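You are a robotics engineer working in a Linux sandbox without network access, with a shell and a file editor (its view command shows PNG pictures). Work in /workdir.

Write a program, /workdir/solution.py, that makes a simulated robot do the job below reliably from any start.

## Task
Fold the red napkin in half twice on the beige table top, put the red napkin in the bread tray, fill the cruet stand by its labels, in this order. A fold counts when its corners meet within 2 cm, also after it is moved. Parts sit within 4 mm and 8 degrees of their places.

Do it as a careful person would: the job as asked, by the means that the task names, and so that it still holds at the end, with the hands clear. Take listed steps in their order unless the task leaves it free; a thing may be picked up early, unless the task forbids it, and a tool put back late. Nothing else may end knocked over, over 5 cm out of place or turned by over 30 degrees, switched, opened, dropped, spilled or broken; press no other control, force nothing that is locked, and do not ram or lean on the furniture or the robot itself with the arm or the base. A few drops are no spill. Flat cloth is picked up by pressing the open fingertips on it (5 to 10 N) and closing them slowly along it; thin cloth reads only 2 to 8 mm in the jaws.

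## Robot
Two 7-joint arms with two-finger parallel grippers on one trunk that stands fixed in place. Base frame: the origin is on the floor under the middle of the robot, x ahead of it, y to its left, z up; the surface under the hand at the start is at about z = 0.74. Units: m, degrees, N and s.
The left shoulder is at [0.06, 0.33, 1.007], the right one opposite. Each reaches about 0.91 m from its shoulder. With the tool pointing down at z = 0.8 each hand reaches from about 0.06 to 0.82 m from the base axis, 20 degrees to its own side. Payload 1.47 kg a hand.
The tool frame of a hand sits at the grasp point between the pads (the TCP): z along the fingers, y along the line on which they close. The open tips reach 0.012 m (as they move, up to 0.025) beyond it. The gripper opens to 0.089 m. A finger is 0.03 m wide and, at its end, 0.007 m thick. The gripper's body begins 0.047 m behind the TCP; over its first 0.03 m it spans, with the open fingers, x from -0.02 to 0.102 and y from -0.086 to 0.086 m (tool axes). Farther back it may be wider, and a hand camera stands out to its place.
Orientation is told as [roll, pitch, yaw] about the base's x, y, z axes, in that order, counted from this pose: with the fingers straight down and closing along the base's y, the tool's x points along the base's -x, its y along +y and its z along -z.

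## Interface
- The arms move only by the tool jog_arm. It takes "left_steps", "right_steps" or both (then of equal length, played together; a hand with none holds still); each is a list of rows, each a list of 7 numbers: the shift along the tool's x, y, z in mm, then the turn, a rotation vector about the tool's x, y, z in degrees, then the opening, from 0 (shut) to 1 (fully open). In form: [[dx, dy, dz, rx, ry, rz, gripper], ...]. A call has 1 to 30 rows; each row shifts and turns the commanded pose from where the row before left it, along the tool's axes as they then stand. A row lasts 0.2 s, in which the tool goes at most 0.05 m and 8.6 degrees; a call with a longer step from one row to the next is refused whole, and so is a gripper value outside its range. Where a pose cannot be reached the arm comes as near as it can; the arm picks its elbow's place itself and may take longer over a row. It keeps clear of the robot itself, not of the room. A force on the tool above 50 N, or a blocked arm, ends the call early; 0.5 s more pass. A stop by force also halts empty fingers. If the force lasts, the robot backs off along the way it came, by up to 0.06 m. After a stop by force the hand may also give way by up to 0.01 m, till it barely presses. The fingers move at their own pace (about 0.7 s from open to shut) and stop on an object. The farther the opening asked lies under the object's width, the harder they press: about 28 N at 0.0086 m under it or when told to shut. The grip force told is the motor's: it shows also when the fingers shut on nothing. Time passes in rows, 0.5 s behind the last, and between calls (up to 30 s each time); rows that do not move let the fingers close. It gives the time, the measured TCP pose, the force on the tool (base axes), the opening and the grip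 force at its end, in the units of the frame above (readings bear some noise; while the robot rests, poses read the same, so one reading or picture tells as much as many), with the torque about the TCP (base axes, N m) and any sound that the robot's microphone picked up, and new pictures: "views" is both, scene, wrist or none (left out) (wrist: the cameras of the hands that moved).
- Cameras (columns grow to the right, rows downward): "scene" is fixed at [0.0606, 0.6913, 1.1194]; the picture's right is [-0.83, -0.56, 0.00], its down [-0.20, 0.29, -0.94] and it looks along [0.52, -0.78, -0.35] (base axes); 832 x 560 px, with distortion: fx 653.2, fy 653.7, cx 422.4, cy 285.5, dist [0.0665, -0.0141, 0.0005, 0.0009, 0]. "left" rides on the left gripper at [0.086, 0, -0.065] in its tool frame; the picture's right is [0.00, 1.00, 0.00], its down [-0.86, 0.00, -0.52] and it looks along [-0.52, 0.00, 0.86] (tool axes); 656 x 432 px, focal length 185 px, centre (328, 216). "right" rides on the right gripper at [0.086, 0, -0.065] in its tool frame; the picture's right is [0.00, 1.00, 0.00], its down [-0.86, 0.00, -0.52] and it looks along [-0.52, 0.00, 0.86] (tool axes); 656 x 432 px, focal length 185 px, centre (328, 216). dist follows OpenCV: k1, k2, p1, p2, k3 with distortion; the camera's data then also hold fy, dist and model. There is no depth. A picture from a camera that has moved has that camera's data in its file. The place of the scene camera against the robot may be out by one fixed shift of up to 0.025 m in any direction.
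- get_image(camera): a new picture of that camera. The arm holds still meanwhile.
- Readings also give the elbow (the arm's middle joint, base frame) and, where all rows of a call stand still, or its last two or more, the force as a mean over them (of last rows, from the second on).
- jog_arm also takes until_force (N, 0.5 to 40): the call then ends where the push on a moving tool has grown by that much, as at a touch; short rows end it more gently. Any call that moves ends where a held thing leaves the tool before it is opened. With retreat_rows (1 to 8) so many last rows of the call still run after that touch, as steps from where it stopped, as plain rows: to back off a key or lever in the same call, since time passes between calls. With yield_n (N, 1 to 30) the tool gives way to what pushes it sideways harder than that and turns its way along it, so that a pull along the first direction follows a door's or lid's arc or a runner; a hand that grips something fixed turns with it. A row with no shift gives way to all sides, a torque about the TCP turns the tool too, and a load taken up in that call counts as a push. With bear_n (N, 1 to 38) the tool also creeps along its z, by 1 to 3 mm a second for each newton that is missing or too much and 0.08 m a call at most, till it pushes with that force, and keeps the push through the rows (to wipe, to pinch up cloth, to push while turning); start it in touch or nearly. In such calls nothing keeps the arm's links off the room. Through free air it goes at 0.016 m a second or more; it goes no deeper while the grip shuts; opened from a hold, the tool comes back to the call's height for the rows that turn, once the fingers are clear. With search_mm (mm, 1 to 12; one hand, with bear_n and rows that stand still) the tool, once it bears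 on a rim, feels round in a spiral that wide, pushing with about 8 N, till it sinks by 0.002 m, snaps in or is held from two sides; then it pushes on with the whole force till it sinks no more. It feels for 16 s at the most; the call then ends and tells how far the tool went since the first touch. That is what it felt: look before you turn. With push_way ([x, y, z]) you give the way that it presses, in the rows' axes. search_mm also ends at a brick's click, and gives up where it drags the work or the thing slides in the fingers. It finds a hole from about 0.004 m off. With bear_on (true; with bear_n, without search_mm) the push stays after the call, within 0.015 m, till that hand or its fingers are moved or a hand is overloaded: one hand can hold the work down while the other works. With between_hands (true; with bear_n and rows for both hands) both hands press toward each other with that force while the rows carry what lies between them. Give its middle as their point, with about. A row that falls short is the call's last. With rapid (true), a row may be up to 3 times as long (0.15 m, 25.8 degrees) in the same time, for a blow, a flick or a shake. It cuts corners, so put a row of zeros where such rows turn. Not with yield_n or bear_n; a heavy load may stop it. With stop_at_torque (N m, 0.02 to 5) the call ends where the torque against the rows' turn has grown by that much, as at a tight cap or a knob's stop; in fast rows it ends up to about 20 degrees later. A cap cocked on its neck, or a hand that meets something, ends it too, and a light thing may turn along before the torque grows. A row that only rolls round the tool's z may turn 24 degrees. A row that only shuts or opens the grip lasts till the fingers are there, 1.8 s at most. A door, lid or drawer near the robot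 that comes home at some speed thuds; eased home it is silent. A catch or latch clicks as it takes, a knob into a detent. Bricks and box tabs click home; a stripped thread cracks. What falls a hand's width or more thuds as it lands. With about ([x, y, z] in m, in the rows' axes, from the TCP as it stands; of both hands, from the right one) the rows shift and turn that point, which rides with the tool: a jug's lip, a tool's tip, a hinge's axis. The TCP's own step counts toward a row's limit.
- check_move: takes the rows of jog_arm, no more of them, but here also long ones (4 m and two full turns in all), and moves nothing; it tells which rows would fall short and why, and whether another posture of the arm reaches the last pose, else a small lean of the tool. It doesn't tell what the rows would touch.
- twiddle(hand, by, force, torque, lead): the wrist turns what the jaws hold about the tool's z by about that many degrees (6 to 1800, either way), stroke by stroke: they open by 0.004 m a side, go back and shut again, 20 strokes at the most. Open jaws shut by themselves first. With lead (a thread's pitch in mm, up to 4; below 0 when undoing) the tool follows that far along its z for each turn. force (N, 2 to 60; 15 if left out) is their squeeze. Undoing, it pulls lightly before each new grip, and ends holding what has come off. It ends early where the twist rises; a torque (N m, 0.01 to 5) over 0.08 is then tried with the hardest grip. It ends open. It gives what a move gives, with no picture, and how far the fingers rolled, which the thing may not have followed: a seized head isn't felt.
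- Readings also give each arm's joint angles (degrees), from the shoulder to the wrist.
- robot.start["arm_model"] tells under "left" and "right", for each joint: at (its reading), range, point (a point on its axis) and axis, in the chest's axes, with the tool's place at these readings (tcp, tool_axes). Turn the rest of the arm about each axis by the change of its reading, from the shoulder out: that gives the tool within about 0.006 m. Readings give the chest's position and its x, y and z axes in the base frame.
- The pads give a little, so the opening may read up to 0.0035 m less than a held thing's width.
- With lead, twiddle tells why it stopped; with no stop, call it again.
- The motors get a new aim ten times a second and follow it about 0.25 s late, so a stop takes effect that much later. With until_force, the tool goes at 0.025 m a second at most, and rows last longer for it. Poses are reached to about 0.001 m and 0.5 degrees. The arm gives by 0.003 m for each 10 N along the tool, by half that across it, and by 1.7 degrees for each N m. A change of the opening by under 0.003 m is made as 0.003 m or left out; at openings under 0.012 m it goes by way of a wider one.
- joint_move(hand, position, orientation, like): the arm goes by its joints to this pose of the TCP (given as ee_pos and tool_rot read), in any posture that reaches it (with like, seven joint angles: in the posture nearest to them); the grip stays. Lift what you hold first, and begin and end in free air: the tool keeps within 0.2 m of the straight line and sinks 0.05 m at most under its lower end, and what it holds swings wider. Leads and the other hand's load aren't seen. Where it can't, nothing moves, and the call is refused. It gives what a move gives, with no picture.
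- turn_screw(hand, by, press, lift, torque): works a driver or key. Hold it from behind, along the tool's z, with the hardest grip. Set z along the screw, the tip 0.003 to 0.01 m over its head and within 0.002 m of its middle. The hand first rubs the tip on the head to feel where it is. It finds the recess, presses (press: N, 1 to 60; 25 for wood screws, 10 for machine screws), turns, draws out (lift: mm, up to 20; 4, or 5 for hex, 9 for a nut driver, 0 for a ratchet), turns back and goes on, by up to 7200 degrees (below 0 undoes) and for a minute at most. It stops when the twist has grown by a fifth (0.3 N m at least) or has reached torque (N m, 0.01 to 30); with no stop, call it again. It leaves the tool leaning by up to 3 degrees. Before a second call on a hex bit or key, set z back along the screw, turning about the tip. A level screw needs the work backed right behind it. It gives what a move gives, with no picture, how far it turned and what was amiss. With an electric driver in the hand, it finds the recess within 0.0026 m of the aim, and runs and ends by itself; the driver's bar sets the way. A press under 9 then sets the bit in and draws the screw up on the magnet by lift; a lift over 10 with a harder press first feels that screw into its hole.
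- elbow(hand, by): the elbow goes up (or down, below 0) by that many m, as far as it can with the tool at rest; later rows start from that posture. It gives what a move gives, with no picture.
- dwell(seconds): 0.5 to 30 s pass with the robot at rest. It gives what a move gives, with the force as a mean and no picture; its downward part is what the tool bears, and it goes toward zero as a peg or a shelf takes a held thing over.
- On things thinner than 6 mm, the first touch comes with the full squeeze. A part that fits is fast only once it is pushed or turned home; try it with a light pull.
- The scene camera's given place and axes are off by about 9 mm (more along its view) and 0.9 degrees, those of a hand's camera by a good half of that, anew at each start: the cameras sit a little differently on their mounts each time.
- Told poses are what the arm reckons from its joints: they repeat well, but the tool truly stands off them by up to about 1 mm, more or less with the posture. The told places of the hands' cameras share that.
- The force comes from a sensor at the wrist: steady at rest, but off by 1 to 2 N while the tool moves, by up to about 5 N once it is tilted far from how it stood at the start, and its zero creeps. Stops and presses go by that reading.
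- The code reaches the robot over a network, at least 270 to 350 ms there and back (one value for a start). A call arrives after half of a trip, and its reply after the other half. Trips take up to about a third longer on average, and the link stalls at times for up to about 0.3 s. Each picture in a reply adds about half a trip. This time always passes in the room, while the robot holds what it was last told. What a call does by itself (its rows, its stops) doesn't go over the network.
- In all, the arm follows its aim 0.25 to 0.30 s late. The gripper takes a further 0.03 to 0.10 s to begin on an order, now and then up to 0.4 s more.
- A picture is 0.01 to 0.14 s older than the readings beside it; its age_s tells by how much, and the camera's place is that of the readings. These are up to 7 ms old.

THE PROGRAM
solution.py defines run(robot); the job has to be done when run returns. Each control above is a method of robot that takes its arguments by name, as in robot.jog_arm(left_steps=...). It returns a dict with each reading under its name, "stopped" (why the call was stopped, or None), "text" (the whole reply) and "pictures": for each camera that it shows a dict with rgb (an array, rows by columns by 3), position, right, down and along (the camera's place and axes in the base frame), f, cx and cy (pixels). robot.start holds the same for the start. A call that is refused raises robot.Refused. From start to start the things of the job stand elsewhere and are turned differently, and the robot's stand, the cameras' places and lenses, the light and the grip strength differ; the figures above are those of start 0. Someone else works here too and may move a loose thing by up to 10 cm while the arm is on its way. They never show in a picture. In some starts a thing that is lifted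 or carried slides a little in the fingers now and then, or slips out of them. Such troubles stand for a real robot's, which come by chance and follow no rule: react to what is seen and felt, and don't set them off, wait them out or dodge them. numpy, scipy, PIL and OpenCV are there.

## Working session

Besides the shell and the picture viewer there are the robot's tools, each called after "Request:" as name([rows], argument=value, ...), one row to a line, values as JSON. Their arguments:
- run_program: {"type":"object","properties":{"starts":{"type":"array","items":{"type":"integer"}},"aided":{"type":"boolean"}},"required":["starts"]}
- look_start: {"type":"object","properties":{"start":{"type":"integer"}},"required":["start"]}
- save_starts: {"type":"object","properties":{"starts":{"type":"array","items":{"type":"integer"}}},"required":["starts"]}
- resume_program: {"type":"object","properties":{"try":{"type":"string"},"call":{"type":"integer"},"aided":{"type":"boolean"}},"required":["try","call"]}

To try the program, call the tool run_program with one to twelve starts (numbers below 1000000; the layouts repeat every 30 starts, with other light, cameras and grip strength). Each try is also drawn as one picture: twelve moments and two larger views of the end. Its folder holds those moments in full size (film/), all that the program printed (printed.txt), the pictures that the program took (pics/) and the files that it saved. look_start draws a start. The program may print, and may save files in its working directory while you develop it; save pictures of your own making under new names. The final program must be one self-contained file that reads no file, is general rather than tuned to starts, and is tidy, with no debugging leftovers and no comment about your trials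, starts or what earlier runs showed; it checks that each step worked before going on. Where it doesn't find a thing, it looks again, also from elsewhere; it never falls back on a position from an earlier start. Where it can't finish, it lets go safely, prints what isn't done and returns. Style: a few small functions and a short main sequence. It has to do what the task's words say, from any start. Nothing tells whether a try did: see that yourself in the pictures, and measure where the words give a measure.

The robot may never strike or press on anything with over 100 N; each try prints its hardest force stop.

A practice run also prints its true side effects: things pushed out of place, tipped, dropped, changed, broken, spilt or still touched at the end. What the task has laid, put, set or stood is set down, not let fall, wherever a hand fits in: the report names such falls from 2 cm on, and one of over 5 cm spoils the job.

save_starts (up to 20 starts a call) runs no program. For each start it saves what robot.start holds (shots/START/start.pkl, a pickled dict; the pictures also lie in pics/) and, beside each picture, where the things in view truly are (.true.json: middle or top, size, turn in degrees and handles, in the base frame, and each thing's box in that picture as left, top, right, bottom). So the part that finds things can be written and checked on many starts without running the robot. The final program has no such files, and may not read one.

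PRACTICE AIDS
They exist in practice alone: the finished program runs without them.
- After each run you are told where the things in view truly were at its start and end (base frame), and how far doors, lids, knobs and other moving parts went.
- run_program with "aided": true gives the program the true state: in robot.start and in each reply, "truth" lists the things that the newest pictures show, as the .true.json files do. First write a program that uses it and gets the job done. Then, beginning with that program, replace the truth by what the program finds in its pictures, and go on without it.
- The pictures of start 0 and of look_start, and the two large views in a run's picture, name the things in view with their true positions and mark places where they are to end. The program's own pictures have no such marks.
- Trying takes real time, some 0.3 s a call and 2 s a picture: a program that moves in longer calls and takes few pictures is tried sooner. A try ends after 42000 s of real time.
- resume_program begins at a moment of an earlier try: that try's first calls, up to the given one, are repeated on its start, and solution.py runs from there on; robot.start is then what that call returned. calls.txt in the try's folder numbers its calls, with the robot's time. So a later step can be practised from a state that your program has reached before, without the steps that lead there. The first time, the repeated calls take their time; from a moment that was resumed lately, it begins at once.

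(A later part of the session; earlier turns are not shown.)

View /workdir/w/a.jpg

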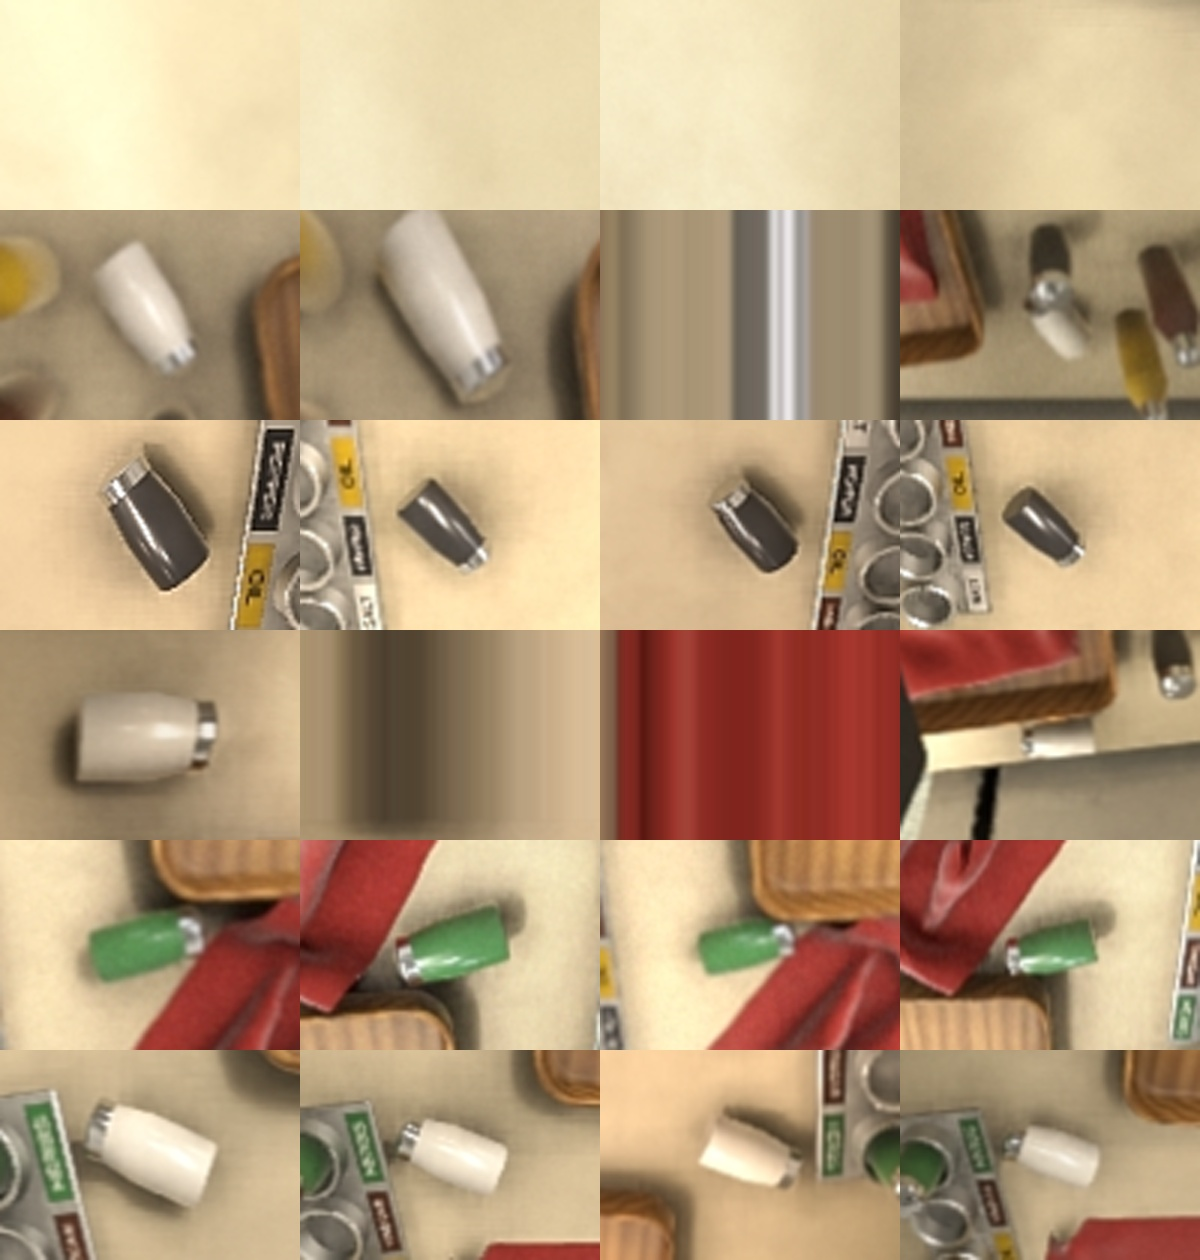

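```bash
cd /workdir; wc -l src/*.py; cat src/a_base.py src/b_rig.py
```

```text
  189 src/a_base.py
  215 src/b_rig.py
  174 src/c_find.py
  151 src/d_napkin.py
   79 src/dev.py
  276 src/e_cruets.py
  669 src/f_cloth.py
   64 src/g_main.py
 1817 total
"""Fold the napkin in half twice, lay it in the bread tray, then fill the cruet stand.

Lengths are in metres and angles in degrees, in the base frame. A hand's pose is
(x, y, z, spin, lean_x, lean_y): spin is the bearing of the camera side of the hand, and
lean is how far the fingers point towards +x and +y instead of straight down.
"""
import itertools
from collections import namedtuple

import cv2
import numpy as np
from scipy.ndimage import gaussian_filter1d, map_coordinates, maximum_filter1d, minimum_filter1d
from scipy.optimize import least_squares, linear_sum_assignment
from scipy.spatial.transform import Rotation

HANDS = ("left", "right")
TABLE_Z = 0.74
OPEN, FINGERTIP = 0.0887, 0.024
UP, DOWN = np.array([0.0, 0.0, 1.0]), np.diag([-1.0, 1.0, -1.0])


class Failed(Exception):
    """A step could not be finished."""


# ---------------------------------------------------------------- geometry

def vec(*parts):
    return np.hstack(parts).astype(float)


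def norm(v):
    return np.linalg.norm(v, axis=-1)


def unit(v):
    return v / np.maximum(norm(v), 1e-9)[..., None]


def heading(angle):
    return np.stack([np.cos(np.radians(angle)), np.sin(np.radians(angle))], -1)


def bearing(v):
    return np.degrees(np.arctan2(v[..., 1], v[..., 0]))


def left_of(v):
    return np.stack([-v[..., 1], v[..., 0]], -1)


def wrap(angle, middle=0, period=360):
    return (angle - middle + period / 2) % period + middle - period / 2


def grid(*ranges):
    return np.stack(np.meshgrid(*ranges, indexing="ij"), -1).reshape(-1, len(ranges))


def at_height(places, z):
    return np.concatenate([places[..., :2], np.full(places.shape[:-1] + (1,), z)], -1)


def turned(rotvec):
    return Rotation.from_rotvec(np.reshape(rotvec, (-1, 3)), degrees=True).as_matrix().reshape(np.shape(rotvec) + (3,))


def turned_by(ways, angle):
    return heading(bearing(ways) + angle)


def tool_axes(pose):
    """The tool's x, y and z as columns, for one pose or many."""
    spin, lean_x, lean_y = np.moveaxis(pose[..., 3:6], -1, 0)
    return (turned(np.stack([lean_y, -lean_x, 0 * spin], -1))
            @ turned(np.stack([0 * spin, 0 * spin, spin + 180], -1)) @ DOWN)


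def box(centre, half, rotvec=(0, 0, 0), rounding=0.0):
    return vec(centre), vec(half), turned(rotvec), rounding


def distance_to(points, boxes):
    """Signed distance from each point to the nearest box."""
    nearest = np.full(points.shape[:-1], 1.0)
    for centre, half, axes, rounding in boxes:
        out = np.abs((points - centre) @ axes) - half
        nearest = np.minimum(nearest, norm(np.maximum(out, 0)) + np.minimum(out.max(-1), 0) - rounding)
    return nearest


def room_for(centres, radii, boxes):
    """Least distance from a set of balls to the boxes."""
    return (distance_to(centres, boxes) - radii).min(-1)


# ---------------------------------------------------------------- kinematics

FOLDED = vec(30, -45, 0, 90, 0, 135, 90)


class Arm:
    """Kinematics and bulk of one arm; every method works on many postures at once."""

    def __init__(self, start, hand):
        model, chest = start["arm_model"][hand], vec(start["chest position"])
        self.sign = 1 if hand == "left" else -1
        self.points, self.axes = np.array(model["point"]) + chest, unit(np.array(model["axis"]))
        self.tcp, self.tool = model["tcp"] + chest, np.array(model["tool_axes"]).T
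        self.zero, self.limits = vec(model["at"]), np.array(model["range"]) + [6, -6]
        self.shoulder = self.points[0]

    def forward(self, joints):
        """TCP, tool axes, and the point and axis of each joint."""
        rot, shift = np.tile(np.eye(3), (len(joints), 1, 1)), np.zeros((len(joints), 3))
        points, axes = [], []
        for point, axis, angle in zip(self.points, self.axes, (joints - self.zero).T):
            points.append(rot @ point + shift)
            axes.append(rot @ axis)
            rot = rot @ turned(np.outer(angle, axis))
            shift = points[-1] - rot @ point
        return rot @ self.tcp + shift, rot @ self.tool, np.stack(points, 1), np.stack(axes, 1)

    def inverse(self, poses, swing):
        """Joint angles with the third one held at swing, and whether they reach the poses."""
        outward, goal = bearing(poses[:, :2] - self.shoulder[:2]), tool_axes(poses)
        joints = np.tile(vec(0, 15, 0, 95, 0, 60, 0), (len(poses), 1))
        joints[:, 2] = swing
        joints[:, 0] = -self.sign * outward - 0.7 * joints[:, 2]
        joints[:, 6] = self.sign * (poses[:, 3] - outward)
        for _ in range(25):
            tcp, tool, points, axes = self.forward(joints)
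            error = np.c_[poses[:, :3] - tcp, 0.3 * Rotation.from_matrix(goal @ tool.mT).as_rotvec()]
            slopes = np.concatenate([np.cross(axes, tcp[:, None] - points), 0.3 * axes], 2)
            slopes[:, 2] = 0
            step = np.degrees(slopes @ np.linalg.solve(slopes.mT @ slopes + 2e-4 * np.eye(6), error[..., None]))[..., 0]
            joints = np.clip(joints + step / np.maximum(1, norm(step) / 30)[:, None], *self.limits.T)
        return joints, (norm(error) < 0.001) & (joints[:, 3] > 30) & (joints[:, 5] > 8)

    def in_reach(self, pose):
        """The pose with the least further lean about the fingertips that the arm needs; low down, both tips stay level."""
        angles, radial = vec(0, 8, -8, 15, -15, 22, -22, 30, -30, 38, -38, 45, -45), unit(pose[:2] - self.shoulder[:2])
        leans = np.concatenate([np.outer(angles[:7 if pose[2] < 0.79 else 0], heading(pose[3])), np.outer(angles, radial)])
        poses = pose + np.c_[np.zeros((len(leans), 4)), leans]
        tools = tool_axes(poses)
        poses[:, :3] += 0.015 * np.abs(tools[:, 2:, 0]) * UP - FINGERTIP * (tools[..., 2] + UP)
        return poses[self.inverse(poses, 0)[1].argmax()]

    def balls(self, joints, opening=OPEN):
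        """Centres and radii of balls that cover the arm, with a margin, and its hand."""
        tcp, tool, points, axes = self.forward(joints)
        elbow, wrist = points[:, 3], points[:, 5]
        knee = wrist - axes[:, 4] * ((wrist - elbow) * axes[:, 4]).sum(1, keepdims=True)
        spine = np.stack([elbow, knee, 0.7 * knee + 0.3 * wrist, 0.4 * knee + 0.6 * wrist, wrist], 1)
        links = np.concatenate([spine, spine - 0.08 * axes[:, [3, 3, 3, 5, 5]], points[:, 6:]], 1)
        hand, radii = hand_balls(tcp, tool, opening)
        return np.concatenate([links, hand], 1), np.r_[np.full(links.shape[1], 0.066), radii]

    def clearance(self, joints, opening, boxes):
        return room_for(*self.balls(joints, opening), boxes)

    def route(self, start, goal, boxes):
        """Postures that lead to goal: straight there, or by way of others where that gives more room."""
        stops = np.array([start, goal, np.r_[goal[:6], start[6]], np.r_[start[:6], goal[6]]]
                         + [vec(base, *FOLDED[1:]) for base in (start[0], FOLDED[0])]
                         + [vec(40, -15, 0, 120, 0, 75, roll) for roll in (start[6], goal[6])])
        legs = np.linspace(stops[:, None] + 0 * stops, stops + 0 * stops[:, None], 12)
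        lack = np.maximum(0.02 - self.clearance(legs.reshape(-1, 7), OPEN, boxes), 0).reshape(legs.shape[:3])
        cost = 1 + np.abs(legs[-1] - legs[0]).max(-1) / 90 + 10 * lack.sum(0) + 300 * np.maximum(np.diff(lack, axis=0), 0).sum(0)
        ways = [(0, *between, 1) for count in range(3) for between in itertools.permutations(range(2, len(stops)), count)]
        return stops[list(min(ways, key=lambda way: cost[way[:-1], way[1:]].sum())[1:])]


def hand_balls(tcp, tool, opening):
    """Centres and radii of balls that cover a hand with its camera."""
    finger = [(x, side * (opening / 2 + y), z, r) for x in (-0.011, 0.011) for side in (-1, 1)
              for y, z, r in ((0.004, 0.02, 0.005), (0.004, 0.005, 0.005), (0.018, -0.018, 0.011),
                              (0.025, -0.035, 0.012), (0.03, -0.052, 0.012))]
    body = [(0, y, z, 0.04) for y in (-0.022, 0.022) for z in (-0.105, -0.14)]
    balls = np.array(finger + body + [(0.086, 0, -0.07, 0.03), (0.06, 0, -0.11, 0.02)])
    return tcp[..., None, :] + balls[:, :3] @ tool.mT, balls[:, 3]


def furniture(table):
    """Keep-out zones round the table's middle: the cabinet, its handle, the mixer and the leaflet."""
    middle = vec(table, TABLE_Z)
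    return [box(middle + (0.25, -0.895, 0), (0.5, 0.5, 2)), box(middle + (-0.28, -0.92, 0), (0.04, 0.5, 0.52)),
            box(middle + (-0.1, 0.75, 0), (0.25, 0.3, 0.2)),
            box(middle + (0.235, 0.035, 0.124), (0.17, 0.285, 0.01), (0, -54, 0))]


# ---------------------------------------------------------------- cameras

class View:
    """One picture of a hand's camera, put right by how the camera sits on its mount (mm and degrees, picture axes)."""

    def __init__(self, picture, mount=np.zeros(6)):
        axes = np.c_[picture["right"], picture["down"], picture["along"]]
        self.position, self.axes = picture["position"] + axes @ mount[:3] / 1000, axes @ turned(mount[3:])
        self.focal, self.middle = picture["f"], vec(picture["cx"], picture["cy"]) - 0.5
        self.rgb = picture["rgb"].astype(np.float32)
        self.clear = np.ones(self.rgb.shape[:2], np.float32)
        self.tones = cv2.GaussianBlur(np.log(self.rgb + 20), (0, 0), 0.6)
        self.warmth = self.tones[..., 0] - self.tones[..., 2]
        down, right = np.gradient(self.tones, axis=(0, 1))
        self.slopes = np.stack([(right * right).sum(2), (right * down).sum(2), (down * down).sum(2)], -1)

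    def hide_fingers(self, tcp, tool, width):
        """Mark the pixels that the fingers, and anything between them, may cover."""
        tip, half = 0.012 if width > 0.085 else 0.026, width / 2
        finger = np.array([(0.017, 0, 0), (0.017, 0.011, 0), (0.017, 0.014, -0.025), (0.02, 0.04, -0.036),
                           (0.02, 0.05, -0.055), (-0.017, 0, -0.055), (-0.017, -0.001, 0)]) + (0, half, tip)
        shapes = [self.project(tcp + finger * (1, side, 1) @ tool.T).astype(np.int32) for side in (-1, 1)]
        for shape in shapes if width > 0.045 else [np.concatenate(shapes)]:
            cv2.fillConvexPoly(self.clear, cv2.convexHull(shape), 0)
        self.clear[shapes[0][4, 1]:] = 0
        return self

    def balance(self, table):
        """Measure colours against the table top's, as (brightness, red less green, green less blue)."""
        points = at_height(table + grid(np.arange(-0.35, 0.12, 0.01), np.arange(-0.35, 0.35, 0.01)), TABLE_Z)
        colours = self.tones @ np.float32([[1 / 3, 1, 0], [1 / 3, -1, 1], [1 / 3, 0, -1]])
        self.colours = colours - np.median(self.sample(colours, points)[self.sees(points)], 0)
        return self

    def project(self, points):
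        rays = (points - self.position) @ self.axes
        return self.middle + self.focal * rays[..., :2] / np.maximum(rays[..., 2:], 1e-3)

    def sample(self, image, points):
        """An image derived from the picture, read at these points; 0 outside it."""
        pixels = self.project(points).astype(np.float32).reshape(-1, 1, 2)
        parts = [cv2.remap(image, pixels[i:i + 30000], None, cv2.INTER_LINEAR) for i in range(0, len(pixels), 30000)]
        return np.concatenate(parts).reshape(points.shape[:-1] + image.shape[2:])

    def sees(self, points):
        return self.sample(self.clear, points) > 0.99


# Stretches of an open finger's outline as its camera sees it (tool axes, mm).
FINGER_OUTLINE = np.array([[(15, 50.2, 10.1), (15, 48, 10.1)], [(10, 44.5, 10), (-10, 44.5, 10)],
                           [(-15, 44.9, 7), (-15, 44.9, -16)], [(15, 53.1, -18), (15, 52.7, -6)],
                           [(15, 52.1, 2), (15, 52, 9)]]) / 1000


def calibrate(pictures, tcp, tool):
    """How the camera sits on its mount, from where its open fingers show in the pictures."""
    view = View(pictures[-1])
    bright = np.max([p["rgb"].mean(2) for p in pictures], 0)
    lines = tcp + np.stack([FINGER_OUTLINE, FINGER_OUTLINE[:, ::-1] * (1, -1, 1)]).reshape(-1, 2, 3) @ tool.T
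    points = (np.linspace(lines[:, 0], lines[:, 1], 5, axis=1).reshape(-1, 3) - view.position) @ view.axes
    outward = left_of(unit(view.project(lines[:, 1]) - view.project(lines[:, 0]))).repeat(5, 0)

    def pixels(mount):
        rays = (points - mount[..., None, :3] / 1000) @ turned(mount[..., 3:])
        return view.middle + view.focal * rays[..., :2] / rays[..., 2:]

    def shade(where):
        return np.log(map_coordinates(bright, [where[..., 1], where[..., 0]], order=1) + 10)

    mounts, steps = grid(*[np.arange(-21, 22, 1.5)] * 3, *[[0]] * 3), np.linspace(-3.5, 3.5, 29)
    mount = mounts[(shade(pixels(mounts) + 1.5 * outward) - shade(pixels(mounts) - 1.5 * outward)).sum(1).argmax()]
    for _ in range(5):
        rise = np.maximum(np.diff(shade(pixels(mount)[:, None] + steps[:, None] * outward[:, None])), 0) ** 2 + 1e-9
        edge = pixels(mount) + outward * (rise @ (steps[1:] + steps[:-1]) / 2 / rise.sum(1))[:, None]
        mount = least_squares(lambda guess: np.r_[((pixels(guess) - edge) * outward).sum(1), (4, 2, 1.5) * guess[3:]],
                              mount, loss="soft_l1", f_scale=0.5).x
    return mount


# ---------------------------------------------------------------- motion

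class Rig:
    """The robot, its latest readings, and what is known about its cameras and the table's place."""

    def __init__(self, robot):
        self.robot, self.reading = robot, robot.start
        self.arms = {hand: Arm(robot.start, hand) for hand in HANDS}
        self.opening = dict.fromkeys(HANDS, OPEN)
        self.mounts, self.table = dict.fromkeys(HANDS, np.zeros(6)), None

    def call(self, control, **arguments):
        self.reading = getattr(self.robot, control)(**arguments)
        return self.reading["stopped"]

    def joints(self, hand):
        return vec(self.reading[hand + "_joint angles"])

    def width(self, hand):
        return self.reading[hand + "_grip_width"]

    def tool(self, hand):
        return Rotation.from_euler("xyz", self.reading[hand + "_tool_rot"], degrees=True).as_matrix() @ DOWN

    def pose(self, hand):
        tcp, tool = vec(self.reading[hand + "_ee_pos"]), self.tool(hand)
        lean = np.degrees(np.arccos(min(1, -tool[2, 2]))) * unit(tool[:2, 2])
        spin = bearing(turned([-lean[1], lean[0], 0]) @ tool[:, 0])
        arm = self.arms[hand]
        return vec(tcp, wrap(spin, bearing(tcp - arm.shoulder) + arm.sign * self.joints(hand)[6]), lean)

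    def picture(self, hand):
        return self.robot.get_image(camera=hand)["pictures"][hand]

    def look(self, hand):
        view = View(self.picture(hand), self.mounts[hand])
        return view.hide_fingers(self.pose(hand)[:3], self.tool(hand), self.width(hand))

    def move(self, ways, step=0.04, **options):
        """Take each hand along straight lines through its waypoints; returns why it stopped early, if it did.

        A waypoint may give: to (the pose or its first part), by (a shift), z, spin, lean, opening, rows.
        """
        ways = {hand: way if isinstance(way, list) else [way] for hand, way in ways.items()}
        paths = {hand: [vec(self.pose(hand), self.opening[hand])] for hand in ways}
        for points in itertools.zip_longest(*ways.values(), fillvalue={}):
            goals = [waypoint(path[-1], point) for path, point in zip(paths.values(), points)]
            spans = [goal - path[-1] for path, goal in zip(paths.values(), goals)]
            count = max([p.get("rows", 1) for p in points] + [norm(s[:3]) / step for s in spans]
                        + [(abs(s[3]) + norm(s[4:6])) / 8 for s in spans])
            for path, goal in zip(paths.values(), goals):
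                path.extend(np.linspace(path[-1], goal, int(np.ceil(count)) + 1)[1:])
        rows = {hand: as_rows(np.array(path)) for hand, path in paths.items()}
        for first in range(0, len(next(iter(rows.values()))), 30):
            part = {hand: rows[hand][first:first + 30] for hand in rows}
            stopped = self.call("jog_arm", **{hand + "_steps": part[hand] for hand in part}, **options)
            self.opening.update({hand: part[hand][-1][6] * OPEN for hand in part})
            if stopped:
                return stopped
            slack = 0.03 if "bear_n" in options else 0.012
            if any(norm(self.pose(hand)[:3] - paths[hand][first + len(part[hand])][:3]) > slack for hand in part):
                log('SHORT', [(h, self.pose(h), paths[h][-1]) for h in part])
                return "fell short"
        return None

    def swing(self, hand, joints, halvings=2):
        """Go straight to a posture by the joints, in shorter legs if the robot refuses."""
        tcp, tool = self.arms[hand].forward(joints[None])[:2]
        angles = Rotation.from_matrix(tool[0] @ DOWN).as_euler("xyz", degrees=True)
        try:
            return self.call("joint_move", hand=hand, position=tcp[0].tolist(), orientation=angles.tolist(),
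                             like=joints.tolist())
        except self.robot.Refused:
            if not halvings:
                return "refused"
        return self.swing(hand, (self.joints(hand) + joints) / 2, halvings - 1) or self.swing(hand, joints, halvings - 1)

    def go_to(self, hand, joints):
        """Bring a raised hand to a posture, round the furniture and the other arm."""
        other = other_hand(hand)
        for _ in range(4):
            if np.abs(joints - self.joints(hand)).max() < 3:
                return
            centres, radii = self.arms[other].balls(self.joints(other)[None])
            boxes = [box(centre, (0, 0, 0), rounding=radius) for centre, radius in zip(centres[0], radii) if radius > 0.025]
            if self.table is not None:
                boxes += furniture(self.table) + [box(vec(self.table, TABLE_Z), (0.38, 0.36, 0.1))]
            if not any(self.swing(hand, stop) for stop in self.arms[hand].route(self.joints(hand), joints, boxes)):
                return
            if norm(self.pose(hand)[:3] - self.pose(other)[:3]) < 0.3:
                self.move({other: dict(by=(0, 0.08 * self.arms[other].sign, 0.02))}, step=0.02)
            else:
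                self.move({hand: dict(by=(0, 0.03 * np.sign(0.05 - self.pose(hand)[1]), 0.03))})
        raise Failed(f"the {hand} arm finds no way")

    def travel(self, hand, pose):
        """Go to a pose through free air, with the elbow as square as the furniture allows."""
        arm, swings = self.arms[hand], vec(0, -20, -40)
        joints, reached = arm.inverse(np.tile(arm.in_reach(pose), (3, 1)), swings)
        room = np.minimum(arm.clearance(joints, OPEN, [] if self.table is None else furniture(self.table)), 0.03)
        self.go_to(hand, joints[np.where(reached, room + 1e-4 * swings, -1).argmax()])

    def travel_both(self, poses):
        """Move both hands, first the one whose goal is farther from the other hand."""
        for hand in sorted(HANDS, key=lambda hand: -norm(poses[hand][:3] - self.pose(other_hand(hand))[:3])):
            self.travel(hand, poses[hand])

    def rest(self, hand):
        """Bring a raised hand to its resting place, out of the other one's way."""
        if hand == "left":
            self.travel(hand, vec(0.28, 0.42, 1.1, 20, 0, 0))
        else:
            self.go_to(hand, FOLDED)


def other_hand(hand):
    return HANDS[hand == "left"]


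def waypoint(state, point):
    """The pose and opening that a waypoint asks for, starting from state."""
    state = state.copy()
    for key, first in (("to", 0), ("z", 2), ("spin", 3), ("lean", 4), ("opening", 6)):
        if key in point:
            state[first:first + np.size(point[key])] = point[key]
    state[:3] += point.get("by", 0)
    return state


def as_rows(path):
    tools = tool_axes(path)
    shifts = (np.diff(path[:, :3], axis=0)[:, None] @ tools[:-1])[:, 0]
    turns = Rotation.from_matrix(tools[:-1].mT @ tools[1:]).as_rotvec(degrees=True)
    return np.c_[1000 * shifts, turns, np.clip(path[1:, 6] / OPEN, 0, 1)].tolist()
```

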